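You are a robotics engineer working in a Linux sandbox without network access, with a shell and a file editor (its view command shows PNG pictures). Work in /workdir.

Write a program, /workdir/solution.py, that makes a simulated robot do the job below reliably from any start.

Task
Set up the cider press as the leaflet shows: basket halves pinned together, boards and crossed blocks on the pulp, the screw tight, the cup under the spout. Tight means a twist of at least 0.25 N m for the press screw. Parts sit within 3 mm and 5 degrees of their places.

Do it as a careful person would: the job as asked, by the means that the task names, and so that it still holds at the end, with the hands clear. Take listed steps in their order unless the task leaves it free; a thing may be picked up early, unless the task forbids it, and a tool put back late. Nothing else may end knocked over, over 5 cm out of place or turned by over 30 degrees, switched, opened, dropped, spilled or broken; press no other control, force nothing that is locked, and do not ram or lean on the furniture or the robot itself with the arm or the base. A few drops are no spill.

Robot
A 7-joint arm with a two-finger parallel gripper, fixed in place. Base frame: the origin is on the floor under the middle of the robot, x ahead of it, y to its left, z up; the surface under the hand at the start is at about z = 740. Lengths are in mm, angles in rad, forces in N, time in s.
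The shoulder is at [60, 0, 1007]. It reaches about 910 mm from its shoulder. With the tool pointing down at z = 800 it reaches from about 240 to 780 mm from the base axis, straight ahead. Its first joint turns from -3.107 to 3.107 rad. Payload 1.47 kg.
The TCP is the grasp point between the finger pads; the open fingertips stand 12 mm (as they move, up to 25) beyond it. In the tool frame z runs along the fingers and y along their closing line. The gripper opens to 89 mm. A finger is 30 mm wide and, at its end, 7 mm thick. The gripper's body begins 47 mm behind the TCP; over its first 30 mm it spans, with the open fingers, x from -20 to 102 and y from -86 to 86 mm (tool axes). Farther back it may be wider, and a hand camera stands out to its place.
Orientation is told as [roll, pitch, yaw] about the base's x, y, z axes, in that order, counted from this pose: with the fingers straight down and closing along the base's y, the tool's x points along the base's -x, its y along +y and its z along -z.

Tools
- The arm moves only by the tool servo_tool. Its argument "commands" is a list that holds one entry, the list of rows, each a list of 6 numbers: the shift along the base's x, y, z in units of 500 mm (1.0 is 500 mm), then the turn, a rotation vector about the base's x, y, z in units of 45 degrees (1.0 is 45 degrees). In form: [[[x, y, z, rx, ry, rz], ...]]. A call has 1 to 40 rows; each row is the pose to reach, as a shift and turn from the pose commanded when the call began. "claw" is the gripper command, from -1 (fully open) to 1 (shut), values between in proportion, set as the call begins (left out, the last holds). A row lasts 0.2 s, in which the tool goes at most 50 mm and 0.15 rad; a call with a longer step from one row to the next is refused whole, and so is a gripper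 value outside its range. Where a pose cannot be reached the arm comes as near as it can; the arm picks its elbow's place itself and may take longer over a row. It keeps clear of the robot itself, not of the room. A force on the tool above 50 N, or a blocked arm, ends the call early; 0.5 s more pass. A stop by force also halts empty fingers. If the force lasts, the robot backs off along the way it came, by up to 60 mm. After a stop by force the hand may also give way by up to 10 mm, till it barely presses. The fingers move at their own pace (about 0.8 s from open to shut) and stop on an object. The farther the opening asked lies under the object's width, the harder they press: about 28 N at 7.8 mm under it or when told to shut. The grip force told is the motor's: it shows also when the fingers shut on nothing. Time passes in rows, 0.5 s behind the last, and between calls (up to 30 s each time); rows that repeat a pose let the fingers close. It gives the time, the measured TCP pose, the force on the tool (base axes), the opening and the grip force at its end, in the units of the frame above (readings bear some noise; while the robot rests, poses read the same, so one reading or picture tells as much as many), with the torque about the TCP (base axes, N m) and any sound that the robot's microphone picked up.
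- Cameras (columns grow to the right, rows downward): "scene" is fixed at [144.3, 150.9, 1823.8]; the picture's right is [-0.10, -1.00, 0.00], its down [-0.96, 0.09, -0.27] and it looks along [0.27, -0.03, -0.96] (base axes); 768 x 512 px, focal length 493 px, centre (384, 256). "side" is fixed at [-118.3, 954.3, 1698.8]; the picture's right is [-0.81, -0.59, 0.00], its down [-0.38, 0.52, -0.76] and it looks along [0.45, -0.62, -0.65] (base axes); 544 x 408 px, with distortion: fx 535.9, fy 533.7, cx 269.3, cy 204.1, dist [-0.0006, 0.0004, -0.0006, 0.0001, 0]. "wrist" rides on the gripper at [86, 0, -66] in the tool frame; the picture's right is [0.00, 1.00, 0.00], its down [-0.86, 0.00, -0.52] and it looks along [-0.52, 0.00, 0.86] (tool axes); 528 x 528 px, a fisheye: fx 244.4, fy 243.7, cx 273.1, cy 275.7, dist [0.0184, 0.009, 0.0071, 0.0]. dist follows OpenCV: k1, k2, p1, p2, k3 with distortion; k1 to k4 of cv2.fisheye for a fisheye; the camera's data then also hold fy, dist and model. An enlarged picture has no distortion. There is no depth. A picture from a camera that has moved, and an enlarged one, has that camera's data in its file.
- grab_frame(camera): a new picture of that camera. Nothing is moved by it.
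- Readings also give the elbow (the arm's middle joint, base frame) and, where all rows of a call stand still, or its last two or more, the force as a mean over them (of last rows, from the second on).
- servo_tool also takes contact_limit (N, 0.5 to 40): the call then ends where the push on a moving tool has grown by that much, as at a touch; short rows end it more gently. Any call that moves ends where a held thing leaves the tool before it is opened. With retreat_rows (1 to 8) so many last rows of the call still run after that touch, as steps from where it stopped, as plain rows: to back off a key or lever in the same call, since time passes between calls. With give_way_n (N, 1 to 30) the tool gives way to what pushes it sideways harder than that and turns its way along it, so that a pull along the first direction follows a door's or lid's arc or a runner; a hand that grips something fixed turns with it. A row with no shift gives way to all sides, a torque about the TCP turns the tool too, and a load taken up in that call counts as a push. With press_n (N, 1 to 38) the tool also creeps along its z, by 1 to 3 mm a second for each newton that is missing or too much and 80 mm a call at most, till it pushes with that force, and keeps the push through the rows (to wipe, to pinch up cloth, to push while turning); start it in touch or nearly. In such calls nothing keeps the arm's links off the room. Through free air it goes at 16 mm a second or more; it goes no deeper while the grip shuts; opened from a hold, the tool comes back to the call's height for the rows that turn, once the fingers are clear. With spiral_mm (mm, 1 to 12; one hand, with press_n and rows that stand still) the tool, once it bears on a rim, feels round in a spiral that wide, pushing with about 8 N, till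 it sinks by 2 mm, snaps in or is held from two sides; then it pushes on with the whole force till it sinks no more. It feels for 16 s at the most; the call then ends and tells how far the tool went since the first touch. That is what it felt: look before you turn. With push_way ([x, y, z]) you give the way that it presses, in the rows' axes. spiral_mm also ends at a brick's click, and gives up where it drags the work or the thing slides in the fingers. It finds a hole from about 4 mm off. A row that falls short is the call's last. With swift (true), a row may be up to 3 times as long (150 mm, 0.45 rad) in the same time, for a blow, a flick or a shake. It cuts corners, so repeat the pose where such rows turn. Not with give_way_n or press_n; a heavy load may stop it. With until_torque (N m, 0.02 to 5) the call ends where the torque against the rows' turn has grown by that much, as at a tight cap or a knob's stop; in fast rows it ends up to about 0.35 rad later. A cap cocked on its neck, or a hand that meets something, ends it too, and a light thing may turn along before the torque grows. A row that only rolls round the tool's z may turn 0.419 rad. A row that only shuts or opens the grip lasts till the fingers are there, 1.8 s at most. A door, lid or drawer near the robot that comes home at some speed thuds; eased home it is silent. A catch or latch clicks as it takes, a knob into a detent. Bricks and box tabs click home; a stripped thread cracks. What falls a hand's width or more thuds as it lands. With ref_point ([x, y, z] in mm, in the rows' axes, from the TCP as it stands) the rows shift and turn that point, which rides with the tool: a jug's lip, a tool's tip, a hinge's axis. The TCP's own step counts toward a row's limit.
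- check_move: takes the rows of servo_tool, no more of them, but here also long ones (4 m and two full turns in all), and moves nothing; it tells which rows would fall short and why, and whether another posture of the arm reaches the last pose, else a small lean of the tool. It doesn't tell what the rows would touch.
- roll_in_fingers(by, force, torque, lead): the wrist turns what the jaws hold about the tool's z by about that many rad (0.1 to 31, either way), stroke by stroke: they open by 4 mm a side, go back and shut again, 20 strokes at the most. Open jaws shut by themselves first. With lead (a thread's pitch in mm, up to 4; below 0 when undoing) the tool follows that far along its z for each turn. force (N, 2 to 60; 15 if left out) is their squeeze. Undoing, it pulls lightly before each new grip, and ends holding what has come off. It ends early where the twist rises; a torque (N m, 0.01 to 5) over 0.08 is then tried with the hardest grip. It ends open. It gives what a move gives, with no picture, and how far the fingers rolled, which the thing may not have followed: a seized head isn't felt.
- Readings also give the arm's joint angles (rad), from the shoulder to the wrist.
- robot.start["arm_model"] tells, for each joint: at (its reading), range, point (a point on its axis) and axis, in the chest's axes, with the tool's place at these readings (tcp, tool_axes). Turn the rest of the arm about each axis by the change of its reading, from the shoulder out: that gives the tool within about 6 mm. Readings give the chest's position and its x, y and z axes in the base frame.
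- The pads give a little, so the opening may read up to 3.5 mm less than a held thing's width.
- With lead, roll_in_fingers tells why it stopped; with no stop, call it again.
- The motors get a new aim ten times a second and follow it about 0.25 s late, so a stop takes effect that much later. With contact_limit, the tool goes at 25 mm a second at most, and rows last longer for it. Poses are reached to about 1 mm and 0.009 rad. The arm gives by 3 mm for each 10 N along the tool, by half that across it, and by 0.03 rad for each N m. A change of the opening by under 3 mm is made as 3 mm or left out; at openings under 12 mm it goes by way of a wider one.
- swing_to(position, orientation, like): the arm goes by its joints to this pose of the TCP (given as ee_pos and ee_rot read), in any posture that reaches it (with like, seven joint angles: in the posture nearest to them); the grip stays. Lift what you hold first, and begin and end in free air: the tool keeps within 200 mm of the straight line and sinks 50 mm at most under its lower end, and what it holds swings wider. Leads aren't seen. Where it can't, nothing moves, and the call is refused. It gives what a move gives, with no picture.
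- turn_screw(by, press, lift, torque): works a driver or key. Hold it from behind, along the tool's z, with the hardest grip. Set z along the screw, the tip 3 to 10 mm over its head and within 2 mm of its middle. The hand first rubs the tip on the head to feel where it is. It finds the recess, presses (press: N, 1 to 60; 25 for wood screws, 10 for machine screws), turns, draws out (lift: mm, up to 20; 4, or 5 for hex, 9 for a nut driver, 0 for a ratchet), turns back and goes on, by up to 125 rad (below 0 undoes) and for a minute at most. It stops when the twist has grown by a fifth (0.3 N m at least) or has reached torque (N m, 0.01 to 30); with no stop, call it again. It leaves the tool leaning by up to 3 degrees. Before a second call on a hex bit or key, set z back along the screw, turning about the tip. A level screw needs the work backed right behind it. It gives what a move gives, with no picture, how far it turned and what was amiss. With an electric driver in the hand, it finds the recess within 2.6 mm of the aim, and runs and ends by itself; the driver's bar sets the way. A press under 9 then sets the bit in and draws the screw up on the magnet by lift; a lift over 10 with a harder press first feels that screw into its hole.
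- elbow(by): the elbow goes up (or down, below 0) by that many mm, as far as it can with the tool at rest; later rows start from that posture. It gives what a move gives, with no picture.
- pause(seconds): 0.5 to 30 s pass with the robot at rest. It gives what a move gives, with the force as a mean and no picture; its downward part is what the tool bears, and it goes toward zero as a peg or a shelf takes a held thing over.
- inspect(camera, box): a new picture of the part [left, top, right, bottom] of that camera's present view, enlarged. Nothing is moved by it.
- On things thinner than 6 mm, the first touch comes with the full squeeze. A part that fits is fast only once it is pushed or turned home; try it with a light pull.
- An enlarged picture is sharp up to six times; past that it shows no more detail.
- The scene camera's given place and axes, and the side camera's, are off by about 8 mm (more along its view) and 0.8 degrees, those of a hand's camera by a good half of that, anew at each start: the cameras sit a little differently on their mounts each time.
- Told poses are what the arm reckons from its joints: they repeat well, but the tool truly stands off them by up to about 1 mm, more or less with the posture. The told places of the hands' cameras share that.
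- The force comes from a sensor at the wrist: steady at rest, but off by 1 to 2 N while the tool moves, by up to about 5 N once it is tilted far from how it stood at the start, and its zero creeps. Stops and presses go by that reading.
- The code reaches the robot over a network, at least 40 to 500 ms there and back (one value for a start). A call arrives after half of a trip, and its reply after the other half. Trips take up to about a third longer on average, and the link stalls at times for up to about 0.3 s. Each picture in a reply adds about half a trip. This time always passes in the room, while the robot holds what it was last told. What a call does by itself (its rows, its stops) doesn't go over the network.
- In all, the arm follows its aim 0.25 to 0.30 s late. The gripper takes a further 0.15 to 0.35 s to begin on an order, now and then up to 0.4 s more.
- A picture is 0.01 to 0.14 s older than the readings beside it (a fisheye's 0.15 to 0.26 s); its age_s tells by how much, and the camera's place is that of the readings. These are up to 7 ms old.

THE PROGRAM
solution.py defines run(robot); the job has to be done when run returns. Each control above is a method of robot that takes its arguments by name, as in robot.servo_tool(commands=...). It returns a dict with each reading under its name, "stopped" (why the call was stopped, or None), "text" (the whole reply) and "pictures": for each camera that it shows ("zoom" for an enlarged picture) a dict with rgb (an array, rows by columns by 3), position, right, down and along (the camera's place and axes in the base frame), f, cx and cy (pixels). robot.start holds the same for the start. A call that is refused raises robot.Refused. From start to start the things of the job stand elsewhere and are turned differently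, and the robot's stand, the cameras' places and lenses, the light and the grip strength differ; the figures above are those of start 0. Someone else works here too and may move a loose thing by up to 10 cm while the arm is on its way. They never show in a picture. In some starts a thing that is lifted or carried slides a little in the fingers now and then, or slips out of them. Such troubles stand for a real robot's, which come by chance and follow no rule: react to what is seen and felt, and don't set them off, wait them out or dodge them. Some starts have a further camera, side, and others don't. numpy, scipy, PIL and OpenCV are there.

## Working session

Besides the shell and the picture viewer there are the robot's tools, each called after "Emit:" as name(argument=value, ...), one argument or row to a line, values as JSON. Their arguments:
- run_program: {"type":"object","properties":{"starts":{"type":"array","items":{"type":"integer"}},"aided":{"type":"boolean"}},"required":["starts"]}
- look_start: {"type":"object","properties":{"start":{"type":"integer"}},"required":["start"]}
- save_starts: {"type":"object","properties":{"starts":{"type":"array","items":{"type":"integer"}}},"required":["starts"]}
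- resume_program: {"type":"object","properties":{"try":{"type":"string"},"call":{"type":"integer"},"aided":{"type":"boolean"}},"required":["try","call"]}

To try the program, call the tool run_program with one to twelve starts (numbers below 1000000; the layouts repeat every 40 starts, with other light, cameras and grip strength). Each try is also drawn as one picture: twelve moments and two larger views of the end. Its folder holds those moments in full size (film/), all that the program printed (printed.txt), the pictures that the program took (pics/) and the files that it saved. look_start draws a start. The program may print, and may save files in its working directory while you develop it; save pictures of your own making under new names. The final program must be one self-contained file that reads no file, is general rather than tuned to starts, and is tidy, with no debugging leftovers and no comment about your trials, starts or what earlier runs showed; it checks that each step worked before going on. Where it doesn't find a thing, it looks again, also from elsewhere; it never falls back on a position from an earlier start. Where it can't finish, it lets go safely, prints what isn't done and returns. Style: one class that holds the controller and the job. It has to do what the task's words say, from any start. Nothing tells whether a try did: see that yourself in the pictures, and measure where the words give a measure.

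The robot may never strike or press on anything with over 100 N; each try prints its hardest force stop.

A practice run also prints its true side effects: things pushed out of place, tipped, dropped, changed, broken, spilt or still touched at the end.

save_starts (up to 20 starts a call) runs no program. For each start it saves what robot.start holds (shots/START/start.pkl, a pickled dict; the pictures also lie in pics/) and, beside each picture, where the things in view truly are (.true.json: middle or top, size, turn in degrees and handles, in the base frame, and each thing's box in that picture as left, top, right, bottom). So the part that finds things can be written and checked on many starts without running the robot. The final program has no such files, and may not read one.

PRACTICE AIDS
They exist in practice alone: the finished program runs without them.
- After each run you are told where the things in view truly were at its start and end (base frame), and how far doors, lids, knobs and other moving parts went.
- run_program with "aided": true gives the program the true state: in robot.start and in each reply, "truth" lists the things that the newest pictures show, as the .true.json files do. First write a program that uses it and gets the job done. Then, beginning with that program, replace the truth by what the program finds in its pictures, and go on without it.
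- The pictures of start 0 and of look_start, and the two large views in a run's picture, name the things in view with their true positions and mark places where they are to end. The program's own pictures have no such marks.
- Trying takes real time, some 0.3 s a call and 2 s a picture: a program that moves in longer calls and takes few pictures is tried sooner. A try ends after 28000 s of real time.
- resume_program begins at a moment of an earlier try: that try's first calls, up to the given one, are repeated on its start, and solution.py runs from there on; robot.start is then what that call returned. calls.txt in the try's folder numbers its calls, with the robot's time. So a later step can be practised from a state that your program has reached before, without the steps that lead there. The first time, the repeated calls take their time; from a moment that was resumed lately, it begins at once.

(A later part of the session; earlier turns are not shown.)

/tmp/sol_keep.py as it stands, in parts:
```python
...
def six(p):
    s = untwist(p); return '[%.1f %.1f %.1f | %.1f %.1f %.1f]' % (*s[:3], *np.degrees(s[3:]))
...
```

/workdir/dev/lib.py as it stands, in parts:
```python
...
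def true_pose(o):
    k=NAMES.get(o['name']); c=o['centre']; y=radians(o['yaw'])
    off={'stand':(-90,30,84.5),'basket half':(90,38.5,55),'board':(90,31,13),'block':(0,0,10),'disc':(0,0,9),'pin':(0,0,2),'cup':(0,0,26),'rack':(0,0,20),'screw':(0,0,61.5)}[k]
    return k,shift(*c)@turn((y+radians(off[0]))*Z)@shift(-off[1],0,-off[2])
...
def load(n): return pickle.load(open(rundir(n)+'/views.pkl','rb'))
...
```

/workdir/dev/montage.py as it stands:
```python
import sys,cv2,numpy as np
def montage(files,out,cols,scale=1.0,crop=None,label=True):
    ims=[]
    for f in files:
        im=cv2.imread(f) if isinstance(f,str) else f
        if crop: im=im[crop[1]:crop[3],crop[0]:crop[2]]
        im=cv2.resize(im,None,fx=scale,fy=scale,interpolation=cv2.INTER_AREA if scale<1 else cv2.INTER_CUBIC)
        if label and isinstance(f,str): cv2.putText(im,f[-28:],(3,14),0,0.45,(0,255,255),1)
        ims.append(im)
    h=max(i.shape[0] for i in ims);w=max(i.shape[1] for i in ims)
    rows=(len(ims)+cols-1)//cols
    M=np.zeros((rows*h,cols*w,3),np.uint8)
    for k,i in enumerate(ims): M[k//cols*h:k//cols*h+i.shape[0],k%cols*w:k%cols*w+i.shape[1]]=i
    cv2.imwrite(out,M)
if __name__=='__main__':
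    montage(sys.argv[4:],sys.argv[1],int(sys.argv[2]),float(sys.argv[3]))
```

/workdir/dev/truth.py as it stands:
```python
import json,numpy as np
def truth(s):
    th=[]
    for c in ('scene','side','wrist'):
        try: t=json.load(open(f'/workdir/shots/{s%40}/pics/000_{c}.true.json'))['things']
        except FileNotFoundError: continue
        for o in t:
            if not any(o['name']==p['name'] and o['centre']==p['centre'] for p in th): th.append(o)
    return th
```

```bash
cd /workdir; cat src/2_shapes.py
```

```text
# ---------------------------------------------------------------- models of the things
# A shape has edges (point, direction, change of colour from left to right), convex solids,
# round shafts (their outline depends on the view) and skin (point, colour).

WOOD, RED, BLACK, PALE, NOT_WOOD = range(5)
ANY, DARKER, BRIGHTER = (0, 0, 0), (-0.6, -0.6, -0.6), (0.6, 0.6, 0.6)
LESS_RED, LESS_WARM = (-1, 1, 0), (-1, 0, 1)


def shape(edges=(), solids=(), shafts=(), skin=(), corners=()):
    return Record(edges=np.reshape(edges, (-1, 9)), solids=list(solids), corners=np.reshape(corners, (-1, 3)),
                  shafts=np.reshape(shafts, (-1, 7)), skin=np.reshape(skin, (-1, 4)))


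def joined(*shapes):
    return shape(np.vstack([s.edges for s in shapes]), [b for s in shapes for b in s.solids],
                 *[np.vstack([getattr(s, name) for s in shapes]) for name in ("shafts", "skin", "corners")])


def moved(pose, form):
    rotation, e, s = pose[:3, :3], form.edges, form.shafts
    return shape(np.c_[apply(pose, e[:, :3]), e[:, 3:6] @ rotation.T, e[:, 6:]],
                 [planes @ inv(pose) for planes in form.solids],
                 np.c_[apply(pose, s[:, :3]), apply(pose, s[:, 3:6]), s[:, 6]],
                 np.c_[apply(pose, form.skin[:, :3]), form.skin[:, 3]], apply(pose, form.corners))


def points_of(form):
    return np.vstack([form.edges[:, :3], form.shafts[:, :6].reshape(-1, 3)])


def stroke(a, b, change=ANY, step=3.0):
    a, b = np.array(a, float), np.array(b, float)
    count = max(2, int(norm(b - a) / step))
    points = a + np.linspace(0, 1, count + 2)[1:-1, None] * (b - a)
    return shape(np.c_[points, np.tile(np.r_[unit(b - a), change], (count, 1))])


def rim(radius, count, start=0.0, end=2 * pi):
    angles = start + (end - start) * (np.arange(count) + 0.5) / count
    return radius * np.c_[np.cos(angles), np.sin(angles)]


def arc(radius, z, change=ANY, start=0.0, end=2 * pi):
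    count = int(np.clip(radius * (end - start) / 3, 14, 90))
    x, y = rim(1, count, start, end).T
    return shape(np.c_[radius * x, radius * y, z + 0 * x, -y, x, 0 * x, np.tile(change, (count, 1))])


def oblong(x0, x1, y0, y1):
    return np.array([[x0, y0], [x1, y0], [x1, y1], [x0, y1]], float)


def paint(outline, z, colour):
    return shape(skin=[[x, y, z, colour] for x, y in outline])


def hull(points):
    """The convex solid around the points, as planes that are negative inside."""
    convex = ConvexHull(points)
    return shape(solids=[np.unique(convex.equations.round(6), axis=0)], corners=convex.points[convex.vertices])


def solid(outline, z0, z1):
    return hull([[x, y, z] for x, y in outline for z in (z0, z1)])


def box(x0, x1, y0, y1, z0, z1, colour=None, step=3.0):
    corners = oblong(x0, x1, y0, y1)
    pieces = [solid(corners, z0, z1)]
    for a, b in zip(corners, np.roll(corners, -1, axis=0)):
        pieces += [stroke([*a, z], [*b, z], step=step) for z in (z0, z1)]
        pieces.append(stroke([*a, z0], [*a, z1], step=2 * step))
    if colour is not None:
        low, size = np.array([x0, y0, z0]), np.array([x1 - x0, y1 - y0, z1 - z0])
        shares = [np.r_[0, np.linspace(0, 1, int(np.clip(s / 12, 1, 6)) + 2)[1:-1], 1] for s in size]
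        pieces.append(shape(skin=[[*(low + size * p), colour] for p in product(*shares)
                                  if np.isin(p, (0, 1)).sum() == 1]))
    return joined(*pieces)


def rounded(x0, x1, y0, y1, z0, z1, radius):
    """A box with rounded edges, which show only where they form its outline."""
    corners = np.array(list(product(*[(a + radius, b - radius) for a, b in ((x0, x1), (y0, y1), (z0, z1))])))
    shafts = [[*a, *b, radius] for a, b in combinations(corners, 2) if np.sum(a != b) == 1]
    directions = unit(np.array(list(product((-1, 0, 1), repeat=3))))
    return joined(hull(np.vstack([corner + radius * directions for corner in corners])), shape(shafts=shafts))


def drum(radius, z0, z1):
    return joined(solid(rim(radius, 20), z0, z1), arc(radius, z0), arc(radius, z1),
                  shape(shafts=[0, 0, z0, 0, 0, z1, radius]))


def around(form, angles):
    return joined(*[moved(turn(a * Z), form) for a in angles])


def stand_shape():
    """Origin on the bench under the nut, x toward the spout."""
    base = oblong(-109, 169, -109, 109)
    fin = joined(stroke([0.9, 12, 169], [0.9, 34, 169], DARKER), stroke([-0.9, 34, 169], [-0.9, 12, 169], DARKER))
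    return joined(
        *[stroke([*a, 15], [*b, 15], LESS_WARM, 12) for a, b in zip(base, np.roll(base, -1, axis=0))],
        solid(oblong(-110, 170, -110, 110), 0, 15), paint(oblong(110, 155, -80, 80), 15, WOOD),
        moved(shift(135), joined(arc(32, 17, DARKER), arc(29.7, 17, BRIGHTER), paint(rim(31, 12), 17, PALE))),
        arc(102, 96.5, LESS_RED, 0.2, 2 * pi - 0.2), arc(98.6, 96.5, BRIGHTER, 0.2, 2 * pi - 0.2),
        solid(rim(102, 24), 76, 84), paint(rim(88, 24), 84, RED),
        around(solid(oblong(99, 101.5, -13, 13), 80, 96), np.arange(1, 24) * pi / 12),
        solid(oblong(100, 122, -13, 13), 77, 91), paint(oblong(106, 116, -5, 5), 91, RED),
        stroke([104, -12, 91], [122, -12, 91]), stroke([104, 12, 91], [122, 12, 91]),
        around(solid(oblong(80, 112, -12, 12), 15, 74), radians([45, 135, 225, 315])),
        solid(rim(59, 20), 80, 160), paint(rim(42, 10), 160, WOOD),
        arc(10.5, 169, DARKER), arc(7.1, 169, BRIGHTER), around(fin, (0, pi)))


def basket_shape():
    """Origin under the axis of the whole basket, x toward the middle of this half."""
    staves = around(box(62.3, 71.8, -7.5, 7.5, 0, 109.6, WOOD, 4), (np.arange(10) - 4.5) * STAVE_PITCH)
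    eye = joined(drum(6.6, 85, 97.8), arc(3.6, 97.8, BRIGHTER), paint(rim(5, 3), 98, BLACK))
    return joined(staves, *[moved(shift(x, y), eye) for x, y, _ in EYES])


def pin_shape():
    """Origin under the middle of the plate, y along the plate."""
    prong = joined(solid(rim(2.5, 8), -25, 0), shape(shafts=[0, 0, -23, 0, 0, 0, 2.5]))
    return joined(box(-5.8, 5.8, -17.7, 17.7, 0.5, 5.8, step=2), rounded(-5.9, 5.9, -12.8, 12.8, 5.7, 30.2, 2.6),
                  paint(oblong(-3, 3, -9, 9), 30.2, BLACK),
                  moved(shift(0, 12), prong), moved(shift(0, -12), prong))


def rack_shape():
    return joined(box(-90, 90, -35, 35, 0, 40, WOOD, 7), paint(oblong(-102, 102, -47, 47), 0, NOT_WOOD))


def board_shape():
    """Origin under the press's axis, x toward the round edge."""
    reach = np.arccos(2 / 59.7)
    edges = [piece for z in (0, 12.3) for piece in
             (arc(59.7, z, ANY, -reach, reach), stroke([2, 13, z], [2, 59, z]), stroke([2, -59, z], [2, -13, z]))]
    outline = np.vstack([rim(59.7, 16, -reach, reach), [[2, 59.6], [2, -59.6]]])
    return joined(*edges, arc(11.7, 12.3, ANY, -1.3, 1.3), solid(outline, 0, 12.3),
                  box(23.2, 36.8, -39.8, 39.8, 12.3, 26.2, WOOD), paint(rim(52, 10, -1.4, 1.4), 12.3, WOOD),
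                  paint(oblong(10, 14, -30, 30), 12.3, WOOD), paint(rim(68, 8, -1.5, 1.5), 0, NOT_WOOD),
                  paint(oblong(-8, -6, -30, 30), 0, NOT_WOOD))


def block_shape():
    ends = [(x, side * y) for x in (-5, 0, 5) for y in (47, 52, 57) for side in (-1, 1)]
    return joined(box(-10.7, 10.7, -41.8, 41.8, 0, 20, WOOD),
                  paint(np.vstack([oblong(-18, 18, -20, 20), ends]), 0, NOT_WOOD))


def disc_shape():
    return joined(drum(41.5, 0, 6), drum(15.8, 6, 18), arc(7.1, 18, BRIGHTER), arc(7.1, 0), paint(rim(30, 12), 6, RED),
                  paint(rim(26, 12), 0, RED), paint(rim(11.5, 4), 18, RED), paint(rim(50, 10), 0, NOT_WOOD))


def cup_shape():
    section = ((24, 0), (25.7, 0), (24.8, 52), (27.2, 52))
    wall = around(hull([[r, y, z] for r, z in section for y in (-4.6, 4.6)]), np.arange(18) * pi / 9)
    flanks = [[0, 0, z, 0, 0, z + 12, 27.1 + 0.023 * z] for z in (3, 15, 27, 39)]
    return joined(wall, solid(rim(25, 12), 0, 4), arc(26.6, 1), arc(28, 52.5), arc(24.7, 52.5), shape(shafts=flanks),
                  paint(rim(26.4, 12), 52.5, PALE), paint(rim(27.6, 8), 26, PALE), paint(rim(15, 4), 0, PALE))


def screw_shape():
    """Origin at the tip, z toward the knob, x toward a lobe."""
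    angles = np.linspace(0, 2 * pi, 61)
    lobes = (26.9 + 1.9 * np.cos(6 * angles))[:, None] * np.c_[np.cos(angles), np.sin(angles)]
    outline = [shape([*(a + b) / 2, z, *unit(b - a), 0, *ANY])
               for z in (109.3, 120.4) for a, b in zip(lobes, lobes[1:])]
    return joined(*outline, solid(rim(25.5, 18), 109, 121), drum(13, 94.3, 106.1), solid(rim(5.3, 10), 0, 94),
                  shape(shafts=[[0, 0, 5, 0, 0, 72, 5.2], [0, 0, 74, 0, 0, 94, 5.85]]), arc(3.4, 0),
                  paint(rim(18, 6), 122, BLACK), paint(lobes[:60:5], 115, BLACK), paint(rim(20, 6), 108, BLACK))


def bench_shape():
    """Origin at the front corner by the wall, x away from the robot, y along the front edge."""
    seams = [stroke([x + side, 500 + 480 * side, 0], [x + side, 500 - 480 * side, 0], BRIGHTER, 30)
             for x in (135, 270, 405, 541) for side in (-1.0, 1.0)]
    return joined(*seams, stroke([0, 1000, 0], [0, 0, 0], ANY, 14), stroke([0, 0, 0], [670, 0, 0], BRIGHTER, 10))


def leaflet_shape():
    """Origin under the right end of the printed face's foot, x away from the reader."""
    face = joined(stroke([0, 0, 0], [300, 0, 0], DARKER, 8), stroke([0, 420, 0], [0, 0, 0], DARKER, 8),
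                  stroke([300, 420, 0], [0, 420, 0], DARKER, 16),
                  paint([(x, y) for x in (5, 60, 120) for y in (5, 415)] + [(5, 100), (5, 210), (5, 320)], 0, PALE))
    return joined(moved(turn(-pi / 3 * Y), face),
                  hull([[x, y, z] for x, z in ((0, 0), (154, 266), (230, 0)) for y in (0, 420)]))


def fingertip(gap):
    """How far the fingertips stand beyond the TCP at that opening."""
    return np.sqrt(55 ** 2 - (gap / 2 - 8.93) ** 2) - 30.04


@lru_cache(maxsize=None)
def hand_shape(gap):
    """Solids of the hand at that opening, with points on them, in the tool frame."""
    tip, half = fingertip(gap), gap / 2
    finger = [(-15, 15, half, half + 7, tip - 11, tip, 5), (-15, 15, half, half + 11, tip - 22, tip - 11, 7),
              (-14, 14, half, half + 13.5, tip - 40, tip - 22, 8), (-13, 13, half + 2, half + 20, tip - 52, tip - 40, 9),
              (-13, 13, half + 2, half + 34, -60, tip - 52, 10), (-13, 13, 30, 53 + 0.38 * gap, -100, -44 - 0.07 * gap, 14)]
    boxes = finger + [(x0, x1, -y1, -y0, z0, z1, step) for x0, x1, y0, y1, z0, z1, step in finger]
    boxes += [(-21, 21, -47, 47, -80, -47, 12), (-39, 39, -50, 50, -150, -80, 17)]
    unseen = [(-58, -39, -22, 22, -140, -95, 17), (70, 104, -16, 16, -92, -60, 12), (39, 80, -6, 6, -135, -85, 14)]
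    hand = joined(*[solid(oblong(*b[:4]), *b[4:6]) for b in boxes])
    hand.boxes = [np.array(list(product(b[:2], b[2:4], b[4:6]))) for b in boxes]
    points = []
    for *sides, step in boxes + unseen:
        low, high = np.reshape(sides, (3, 2)).T
        grid = np.array(list(product(*[np.linspace(a, b, int((b - a) / step) + 2) for a, b in zip(low, high)])))
        points.append(grid[(np.isclose(grid, low) | np.isclose(grid, high)).any(axis=1)])
    hand.points = np.vstack(points)
    hand.margins = 8 * ramp(hand.points[:, 2], -10, -80)
    return hand


def depth_outside(points, solids):
    """How far each point lies outside the nearest solid, at least; negative inside."""
    columns = np.vstack([points.T, np.ones(len(points))]).astype(np.float32)
    return np.min([(np.float32(planes) @ columns).max(axis=0) for planes in solids], axis=0)


def hidden(points, eye, solids):
    """Which points the solids hide from the eye."""
    if not solids or not len(points):
        return np.zeros(len(points), bool)
    starts = np.cumsum([0] + [len(s) for s in solids[:-1]])
    planes = np.vstack(solids)
    here = planes[:, :3] @ points.T + planes[:, 3:] + 0.4
    rise = (planes[:, :3] @ eye + planes[:, 3] + 0.4)[:, None] - here + 1e-9
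    crossing = -here / rise
    enters = np.maximum.reduceat(np.where(rise < 0, crossing, 0), starts)
    leaves = np.minimum.reduceat(np.where(rise < 0, 1, crossing), starts)
    return (np.maximum(enters, 0) < np.minimum(leaves, 1)).any(axis=0)


STAVE_PITCH = radians(17.66)
EYES = [(12.1, -83, 98), (12.1, 83, 98)]
SHAPES = {"stand": stand_shape(), "basket half": basket_shape(), "pin": pin_shape(), "rack": rack_shape(),
          "board": board_shape(), "block": block_shape(), "disc": disc_shape(), "cup": cup_shape(),
          "screw": screw_shape(), "bench": bench_shape(), "leaflet": leaflet_shape()}
```

```bash
cd /workdir; head -40 runs/034_start83/dbg.txt | cut -c1-190; grep -h "calibration" runs/03[0-4]_*/dbg.txt | cut -c1-150 | awk 'NR%3==0'
```

```text
  0 stand 0.94
  0 DROPS ['pin', 'disc', 'cup']
  4 stand 0.78
  4 bench 0.45 [448.81   5.36 739.99   0.    -0.     0.78] leaflet 0.38 [677.36 359.63   0.    -0.     0.    -0.03]
 15 calibration [ 2.36 -1.12 -0.19] [-8.93  1.    2.65] [0.88 0.88 0.92 0.84 0.79] [0.83 0.74 0.79 0.82 0.73]
 15 bench 0.45 [439.6    6.17 739.99   0.    -0.     0.77] leaflet 0.51 [696.48 467.45   0.    -0.     0.     0.03]
 25    cand disc [0.86 0.6  0.78 1.   0.83] 149 E(-1.0 -4.4 -0.0) z-0.0
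 25    cand cup [0.55 1.   0.68 1.   1.  ] 109 E(0.7 -0.7 0.0) z0.0
 25    cand block [0.94 0.65 0.62 1.   0.67] 111 E(-119.0 193.3 -0.0) z-0.0
 31    doubt disc 0.75 1.0 227 [1.3 4.2 0.2 | -0.0 -0.0 -0.0] E(-1.0 -4.4 -0.0) z-0.0
 33    doubt block 0.66 0.99 141 [3.6 3.1 0.1 | 0.0 0.0 0.3] E(-1.9 -1.9 0.0) z0.0
 37    cand basket half [0.81 1.   0.81 0.97 1.  ] 581 E(1.3 -3.0 0.0) z0.0
 37    cand pin [0.79 1.   0.79 0.19 1.  ] 146 E(0.1 -1.5 0.0) z40.0
 37    cand pin [0.78 1.   0.76 0.4  1.  ] 181 E(-2.0 -0.8 0.0) z40.0
 41    doubt block 0.72 1.0 147 [1.3 1.9 0.3 | 0.0 0.0 0.1] E(0.5 0.6 0.0) z0.0
 41    doubt block 0.8 1.0 91 [2.1 -0.6 0.3 | 0.0 -0.0 -0.1] E(-1.0 -0.2 0.0) z0.0
 43    doubt pin 0.67 0.68 185 [0.4 -1.9 -0.1 | 0.0 -0.0 -0.4] E(-2.0 -0.8 0.0) z40.0
 48    doubt block 0.75 1.0 95 [-1.7 -3.1 0.1 | -0.0 -0.0 0.1] E(1.8 2.4 0.0) z0.0
 49    doubt block 0.94 0.8 114 [-3.0 -0.2 0.3 | -0.0 -0.0 0.4] E(0.6 1.2 0.0) z0.0
 55    doubt disc 0.85 1.0 230 [2.1 0.1 0.6 | 0.0 0.0 0.0] E(0.3 -0.2 -0.0) z-0.0
 58    doubt rack 0.98 0.88 65 [-1.1 -1.7 0.2 | 0.0 0.0 0.0] E(-1.8 -1.0 0.0) z0.0
 59    doubt board 0.65 1.0 227 [1.2 -1.4 0.7 | -0.0 -0.0 -0.1] E(-0.9 -1.8 0.0) z0.0
 59    doubt pin 0.93 0.0 110 [-0.3 1.6 -0.0 | -0.0 0.0 -5.1] E(0.1 -1.5 0.0) z40.0
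 59    doubt pin 0.93 0.0 101 [0.8 4.0 0.1 | 0.0 0.0 0.5] E(-3.1 -2.4 0.0) z40.0
 59    doubt screw 0.74 0.32 103 [1.6 0.8 0.5 | 0.0 -0.0 0.3] E(-1.9 -0.9 0.5) z-0.0
 66    doubt board 0.85 0.89 260 [1.8 -2.3 0.0 | -0.0 -0.0 -0.1] E(1.5 -0.6 0.0) z0.0
 66    doubt cup 0.93 0.93 203 [-2.2 0.4 0.9 | -0.0 0.0 -0.0] E(0.7 -0.7 0.0) z0.0
 67 missing []
 67 CHECKPOINT
 67 grip block [-12.4 0.0 24.4 | -68.9 0.0 166.3] 89 15.27 to [-120.0 760.0 740.0 | 0.0 0.0 135.0] 
 68    swing [-0.43  0.1   0.63  0.06 -0.79 -0.17  0.42] 80.75 None
 71    doubt block 0.65 0.5 99 [3.2 3.1 -0.1 | -0.0 0.0 -0.3] E(-119.0 193.3 -0.0) z-0.0
 73    track block 0.67 0.5 101 [-0.3 -0.8 0.0 | 0.0 -0.0 -0.2]
 75    track block 0.53 1.0 101 [3.5 0.6 -0.0 | -0.0 -0.0 0.7]
 77 SETBACK the fingers missed the block
 79    stop None of 8 [-2.8 -0.5 2.9 | 0.2 -0.1 -0.2] [-0.2  0.2  0.2]
 80 missing []
 81    swing [ 0.6  -0.03 -0.56 -0.   -0.19  0.01  0.14] 31.87 None
 83    press 0.75 394 [-0.2 -0.6 0.0 | -0.0 -0.0 0.6]
 85    press 0.8 393 [0.0 -0.1 0.0 | -0.0 -0.0 0.0]
 13 calibration [ 4.49  0.51 -5.98] [-3.8   4.64 -1.51] [0.96 0.87 0.93 0.9  0.94] [0.33 0.4  0.26 0.49 0.36]
 15 calibration [ 0.74  1.87 -2.66] [-0.42  0.43  3.88] [0.93 0.89 0.94 0.9  0.95] [0.82 0.43 0.42 0.57 0.54]
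 12 calibration [4.28 0.72 4.88] [ 0.97 -5.28  5.73] [0.92 0.81 0.85 0.88 0.91] [0.51 0.48 0.25 0.63 0.53]
 13 calibration [-2.52 -5.23  3.75] [-2.26 -2.62 -5.3 ] [0.95 0.85 0.97 0.68 0.92] [0.38 0.32 0.29 0.53 0.47]
 16 calibration [-2.37 -6.44 -3.67] [-8.24 -2.6  -1.22] [0.95 0.89 0.93 0.88 0.93] [0.57 0.84 0.71 0.88 0.45]
 12 calibration [ 0.35 -2.79  2.78] [-1.8  -0.61 -4.27] [0.95 0.83 0.88 0.82 0.91] [0.53 0.49 0.26 0.56 0.57]
 15 calibration [0.52 0.3  3.11] [ 2.52 -1.75  1.74] [0.96 0.94 0.92 0.91 0.95] [0.61 0.56 0.61 0.48 0.46]
 15 calibration [1.41 0.74 5.25] [ 1.29 -0.79  2.78] [0.94 0.85 0.97 0.87 0.92] [0.45 0.45 0.33 0.55 0.49]
 28 calibration [-0.45 -1.99 16.27] [ 0.47 -1.38 -7.3 ] [0.87 0.79 0.83 0.73 0.84] [0.56 0.43 0.3  0.42 0.48]
 16 calibration [-0.37 -3.63 -0.58] [ 5.38  3.12 14.46] [0.96 0.86 0.95 0.8  0.93] [0.89 0.68 0.5  0.51 0.89]
 15 calibration [ 2.36 -1.12 -0.19] [-8.93  1.    2.65] [0.88 0.88 0.92 0.84 0.79] [0.83 0.74 0.79 0.82 0.73]
 16 calibration [  2.86   1.64 -10.13] [-6.26 -1.75  2.24] [0.96 0.83 0.87 0.8  0.94] [0.32 0.33 0.19 0.31 0.31]
```

```bash
cd /workdir; cat dev/lib.py; cat dev/ed.py; cat dev/inject.py
```

```text
import sys,pickle,time,glob; sys.path.insert(0,'/workdir/dev')
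for _f in sorted(glob.glob('/workdir/src/[1-5]_*.py'))+['/workdir/dev/hook.py']: exec(compile(open(_f).read(),_f,'exec'))
from truth import truth
from montage import montage
def dbg(*a):
    if VERBOSE: print(*[round(float(x), 2) if isinstance(x, (float, np.floating)) else x for x in a])
VERBOSE=True
def checkpoint(job): pass
def cand(*a): pass
NAMES=_NAMES
def true_pose(o):
    k=NAMES.get(o['name']); c=o['centre']; y=radians(o['yaw'])
    off={'stand':(-90,30,84.5),'basket half':(90,38.5,55),'board':(90,31,13),'block':(0,0,10),'disc':(0,0,9),'pin':(0,0,2),'cup':(0,0,26),'rack':(0,0,20),'screw':(0,0,61.5)}[k]
    return k,shift(*c)@turn((y+radians(off[0]))*Z)@shift(-off[1],0,-off[2])
def add_hand(v,gap):
    tool=v.told@inv(CAMERA_MOUNT); h=hand_shape(round(gap)); v.hand=moved(tool,h).solids; v.hand_corners=[apply(tool,c) for c in h.boxes]
    return v
def rundir(n):
    a,_,b=str(n).partition('_'); return glob.glob(f'/workdir/runs/{int(a):03d}_'+(f'start{b}' if b else '*'))[0]
def load(n): return pickle.load(open(rundir(n)+'/views.pkl','rb'))
def mkview(d,corr=None):
    v=add_hand(view_of({**d['picture'],'rgb':cv2.imdecode(d['rgb'],1)},d['correction'] if corr is None else corr),d['gap']); v.call=d['call']; v.things=d['things']; return v
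def draw(v,items,scale=1,rgb=None):
    im=np.clip(v.image**2-10,0,255).astype(np.uint8)[:,:,::-1]; im=cv2.resize(im,None,fx=scale,fy=scale,interpolation=cv2.INTER_CUBIC).copy()
    for form,pose,col,*oth in items:
        e=visible_edges(v,form,pose,oth[0] if oth else [])
        for p in (project(v,apply(pose,e[:,:3]))+.5)*scale-.5: cv2.circle(im,(int(p[0]*16),int(p[1]*16)),8,col,-1,cv2.LINE_AA,4)
    if hasattr(v,'call'): cv2.putText(im,str(v.call),(3,16),0,0.6,(0,255,255),1)
    return im
def state(n,c=None):
    S=pickle.load(open(rundir(n)+'/states.pkl','rb')); job=CiderPress.__new__(CiderPress); job.__dict__.update(pickle.loads(S[c or max(S)])[0]); return job
MID=_MID
def posture(*a): pass
def sub(f,a,b,n=1):
    f={'1':'1_geo','2':'2_shapes','3':'3_vision','4':'4_parts','5':'5_job'}.get(f,f); f=f if '/' in f else f'/workdir/src/{f}.py'
    s=open(f).read(); assert s.count(a)>=1,('missing',a[:70])
    if n==1: assert s.count(a)==1,('many',a[:70],s.count(a))
    open(f,'w').write(s.replace(a,b))
def between(f,a,b,new):
    "replace from the start of a up to (not including) b"
    f={'1':'1_geo','2':'2_shapes','3':'3_vision','4':'4_parts','5':'5_job'}.get(f,f); f=f if '/' in f else f'/workdir/src/{f}.py'
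    s=open(f).read(); assert s.count(a)==1,(a,s.count(a)); i=s.index(a); j=s.index(b,i+1)
    open(f,'w').write(s[:i]+new+s[j:])

_travel = CiderPress.travel
_SETS = [['pin', 'disc', 'cup'], ['basket half', 'block', 'screw', 'disc'], ['pin', 'board', 'disc', 'block'], ['basket half', 'pin', 'cup']]
def _dropping(self, goal):
    if not hasattr(_D, 'drops'):
        seed = int(abs(self.robot.start['joint angles'][0]) * 1000 + abs(self.stand.pose[0, 3] if self.stand else 0) // 20); _D.rng = np.random.default_rng(seed); _D.drops = list(_SETS[seed % len(_SETS)]); dbg('DROPS', _D.drops)
    if self.held and self.held.kind in _D.drops and not toppled(self.held.way_back.__class__(kind=self.held.kind, pose=self.held.way_back.target)):
        lost = self.held; _D.drops.remove(lost.kind)
        rows = paced(self.route(goal), 35); k = max(1, int(len(rows) * _D.rng.uniform(0.2, 0.45 if lost.kind == 'cup' else 0.75)))
        self.follow(rows[:k]); self.held = None; dbg('INJECT', lost.kind, np.rint(lost.pose[:3, 3] - BENCH_Z * Z))
        self.follow(rows[k:k + 3] + rows[k:k + 3][-1:] * 3, claw=float(np.clip(1 - (min(88, self.gap + 24) + 0.4) / 44.6, -1, 1)))
        self.follow([self.tool] * 4, claw=1.0); self.forget([lost]); self.last_seen = None
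        raise Setback('injected')
    _travel(self, goal)
CiderPress.travel = _dropping
```

```bash
cd /workdir/dev; export OMP_NUM_THREADS=1; cat > /tmp/t.py <<'E'
from lib import *
D=load('34_83')
last=None
for d in D[:60]:
    o=[o for o in d['truth'] if o['name']=='press stand']
    if o:
        c=(tuple(o[0]['centre']),o[0]['yaw'])
        if c!=last: print(d['call'],c,[six(p) for k,p,h in d['things'] if k=='stand'], six(true_pose(o[0])[1]))
        last=c
print([ (d['call'],d['picture'].get('model')) for d in D[:9]])
for d in D:
    if d['call'] in (15,17,19,20,21,22,83,85): print(d['call'],[six(p) for k,p,h in d['things'] if k=='stand'],six(d['correction']))
E
PYTHONPATH=. python3 /tmp/t.py; grep -n "SETBACK" ../runs/034_start83/dbg.txt | cut -c1-100; sed -n 1,20p ../runs/034_start83/calls.txt | cut -c1-150
```

```text
35: 77 SETBACK the fingers missed the block
49: 99 SETBACK the press is not where it was
65:127 SETBACK the press is not where it was
144:261 SETBACK injected
256:530 SETBACK no grip was found for the pin
314:723 SETBACK no grip was found for the pin
346:789 SETBACK no grip was found for the pin
433:1033 SETBACK no grip was found for the pin
465:1095 SETBACK no grip was found for the pin
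556:1347 SETBACK no grip was found for the pin
1 5.6 s servo_tool
2 9.5 s servo_tool
3 13.3 s servo_tool
4 13.7 s grab_frame
5 15.7 s inspect
6 18.7 s servo_tool
7 19.1 s inspect
8 22.8 s servo_tool
9 26.4 s servo_tool
10 26.8 s inspect
11 30.2 s servo_tool
12 33.9 s servo_tool
13 34.3 s inspect
14 37.3 s servo_tool
15 37.7 s inspect
16 41.0 s servo_tool
17 41.3 s grab_frame
18 42.2 s inspect
19 42.7 s inspect
20 45.0 s inspectTraceback (most recent call last):
  File "/tmp/t.py", line 1, in <module>
    from lib import *
  File "/workdir/dev/lib.py", line 2, in <module>
    for _f in sorted(glob.glob('/workdir/src/[1-5]_*.py'))+['/workdir/dev/hook.py']: exec(compile(open(_f).read(),_f,'exec'))
                                                                                     ~~~~^^^^^^^^^^^^^^^^^^^^^^^^^^^^^^^^^^^^
  File "/workdir/src/1_geo.py", line 12, in <module>
    import cv2
ModuleNotFoundError: No module named 'cv2'
```

```bash
cd /workdir/dev; export OMP_NUM_THREADS=1; echo $PYTHONPATH; which python3; PYTHONPATH=.:$PYTHONPATH python3 /tmp/t.py
```

```text
/bin/python3
4 ((308.0, 516.0, 824.0), -46.0) ['[334.4 538.0 740.0 | -0.0 0.0 -135.1]'] [329.6 536.8 739.5 | -0.0 -0.0 -136.0]
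88 ((346.0, 527.0, 824.0), -46.0) ['[330.3 536.1 740.0 | -0.0 -0.0 -136.5]'] [367.6 547.8 739.5 | -0.0 -0.0 -136.0]
[(4, 'fisheye'), (5, None), (7, None), (10, None), (13, None), (15, None), (17, 'fisheye'), (18, None), (19, None)]
15 ['[334.4 537.8 740.0 | -0.0 -0.0 -135.5]'] [0.0 0.0 0.0 | 0.0 0.0 0.0]
17 ['[330.1 536.5 740.0 | -0.0 -0.0 -136.4]'] [2.4 -1.1 -0.2 | -0.5 0.1 0.2]
19 ['[330.1 536.5 740.0 | -0.0 -0.0 -136.4]'] [2.4 -1.1 -0.2 | -0.5 0.1 0.2]
20 ['[330.1 536.5 740.0 | -0.0 -0.0 -136.4]'] [2.4 -1.1 -0.2 | -0.5 0.1 0.2]
21 ['[330.1 536.5 740.0 | -0.0 -0.0 -136.4]'] [2.4 -1.1 -0.2 | -0.5 0.1 0.2]
22 ['[330.1 536.5 740.0 | -0.0 -0.0 -136.4]'] [2.4 -1.1 -0.2 | -0.5 0.1 0.2]
83 ['[330.1 536.5 740.0 | -0.0 -0.0 -136.4]'] [2.4 -1.1 -0.2 | -0.5 0.1 0.2]
85 ['[330.3 536.1 740.0 | -0.0 -0.0 -136.5]'] [2.4 -1.1 -0.2 | -0.5 0.1 0.2]
```

```bash
cd /workdir; grep -h "bias\|short" runs/034_start83/dbg.txt | cut -c1-120; sed -n 36,70p runs/034_start83/dbg.txt | cut -c1-130; for d in runs/03[0-4]_*; do echo -n "$(basename $d | cut -c10-):$(awk '/CHECKPOINT/{exit} /doubt/{n++} END{print n+0}' $d/dbg.txt) "; done
```

```text
 95    bias 14.1 E(1.6 0.8 0.0) z0.0 
106    short 0.6 [-0.1  0.4 -0.7] E(0.7 0.9 0.5) z0.6
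123    bias 13.3 E(1.5 0.6 0.0) z0.0 
134    short 0.1 [-0.1 -0.4 -0.4] E(1.6 0.7 0.1) z0.1
151    bias 14.1 E(0.9 1.2 -1.0) z0.0 
159    short 8.3 [-0.2  0.1 -0.6] E(0.5 2.2 0.1) z92.3
164    short 0.5 [1.3 2.5 0.5] E(1.3 1.6 0.9) z84.5
179    bias 13.3 E(0.5 0.7 0.0) z84.0 
184    short 2.0 [0.4 1.2 2.7] E(-0.3 -0.2 0.5) z86.0
206    bias 13.3 E(1.4 0.9 0.0) z0.0 
215    short 0.8 [-0.1 -0.3 -0.9] E(0.5 -1.5 0.3) z84.8
233    bias 13.3 E(0.5 -1.3 0.0) z84.0 
238    short -0.3 [-0.2  0.   0.1] E(0.1 -1.8 -0.2) z83.7
257    bias 11.8 E(1.6 -0.6 0.0) z40.0 
490    bias 25.9 E(0.2 -0.1 0.0) z40.0 
503    short 0.1 [ 0.4 -0.9 -0.2] E(-0.0 -1.7 0.1) z182.1
519    bias 11.8 E(1.0 -0.5 0.0) z182.0 
524    short 0.2 [ 0.3 -0.6 -0.6] E(1.3 -0.5 0.2) z182.2
1336    bias 11.8 E(0.6 -0.7 0.0) z182.0 
1341    short 0.1 [ 0.  -0.5 -0.2] E(1.4 -0.9 0.1) z182.1
 79    stop None of 8 [-2.8 -0.5 2.9 | 0.2 -0.1 -0.2] [-0.2  0.2  0.2]
 80 missing []
 81    swing [ 0.6  -0.03 -0.56 -0.   -0.19  0.01  0.14] 31.87 None
 83    press 0.75 394 [-0.2 -0.6 0.0 | -0.0 -0.0 0.6]
 85    press 0.8 393 [0.0 -0.1 0.0 | -0.0 -0.0 0.0]
 85 CHECKPOINT
 85 grip basket half [51.6 -42.7 113.1 | 32.7 16.9 -121.9] 24 1.65 to [0.2 0.0 84.0 | 0.0 0.0 180.0] 
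 90    track basket half 0.71 0.95 367 [2.0 1.3 0.0 | 0.0 0.0 -0.0]
 92    track basket half 0.73 0.96 365 [-0.2 0.1 0.0 | 0.0 0.0 -0.0]
 95    track basket half 0.65 0.83 311 [1.0 -0.6 0.0 | 0.0 0.0 -0.1]
 95    bias 14.1 E(1.6 0.8 0.0) z0.0 
 98    held 0.86 0.87 308 [0.2 0.2 0.1 | 0.8 -0.3 0.5] 14.1 T(-0.2 0.0 -0.7) M(0.2 -0.7 -0.4) tilt 1/1
 99    press 0.08 280 [1.8 -4.2 -0.0 | 0.0 -0.0 2.4]
 99 SETBACK the press is not where it was
102    held 0.87 0.87 315 [0.1 0.0 -0.2 | 0.0 -0.0 0.0] 14.1 T(-0.1 0.0 -0.1) M(0.2 -0.7 -0.6) tilt 1/0
104    held 0.86 0.87 316 [0.1 -0.0 -0.2 | -0.0 -0.0 0.0] 14.1 T(-0.0 0.6 -0.3) M(0.2 -0.7 -0.6) tilt 1/0
106    held 0.82 0.87 313 [0.2 -0.0 -0.2 | -0.0 -0.1 0.0] 14.1 T(-0.3 0.1 -0.1) M(0.3 -0.7 -0.6) tilt 0/0
106    short 0.6 [-0.1  0.4 -0.7] E(0.7 0.9 0.5) z0.6
109 missing []
111    press 0.09 395 [-7.2 1.6 -0.0 | -0.0 0.0 -2.1]
113    press 0.85 403 [0.0 -0.0 0.0 | -0.0 -0.0 -0.0]
113 CHECKPOINT
113 grip basket half [37.9 -55.1 111.9 | 18.7 6.3 -141.9] 24 1.71 to [0.2 0.0 84.0 | 0.0 0.0 180.0] 
118    track basket half 0.78 0.77 377 [-0.1 -0.7 0.0 | -0.0 0.0 -0.2]
120    track basket half 0.79 0.78 354 [0.4 0.0 -0.0 | -0.0 0.0 0.0]
123    track basket half 0.7 0.77 300 [1.7 0.8 0.0 | -0.0 0.0 -1.1]
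123    bias 13.3 E(1.5 0.6 0.0) z0.0 
126    held 0.76 0.88 298 [0.5 0.2 -0.4 | 0.5 -0.3 0.0] 13.3 T(0.1 0.0 -0.8) M(0.2 -0.4 -0.7) tilt 1/1
127    press 0.77 301 [-1.3 -1.6 0.0 | -0.0 -0.0 -0.9]
127 SETBACK the press is not where it was
130    held 0.74 0.8 295 [0.1 0.0 -0.1 | 0.2 -0.1 0.1] 13.3 T(0.1 -0.3 -0.5) M(0.1 -0.5 -0.9) tilt 0/0
132    held 0.72 0.8 296 [0.1 0.0 -0.2 | 0.1 -0.2 0.1] 13.3 T(0.1 -0.3 -0.5) M(0.1 -0.5 -0.9) tilt 0/0
134    held 0.72 0.8 296 [-0.0 -0.1 -0.0 | -0.1 -0.0 -0.0] 13.3 T(0.1 -0.5 -0.5) M(0.1 -0.4 -0.6) tilt 0/0
134    short 0.1 [-0.1 -0.4 -0.4] E(1.6 0.7 0.1) z0.1
137 missing []
60:2 61:1 62:0 64:7 66:0 68:0 93:7 98:1 101:5 111:0 69:1 70:2 73:0 74:2 75:2 76:7 77:0 78:1 107:0 110:0 112:0 116:17 117:0 138:0 79:1 80:1 87:0 92:1 117: 147:0 81:0 82:2 83:15 84:2 85:0 86:2 88:0 awk: fatal: cannot open file `runs/033_start117/dbg.txt' for reading: No such file or directory
```

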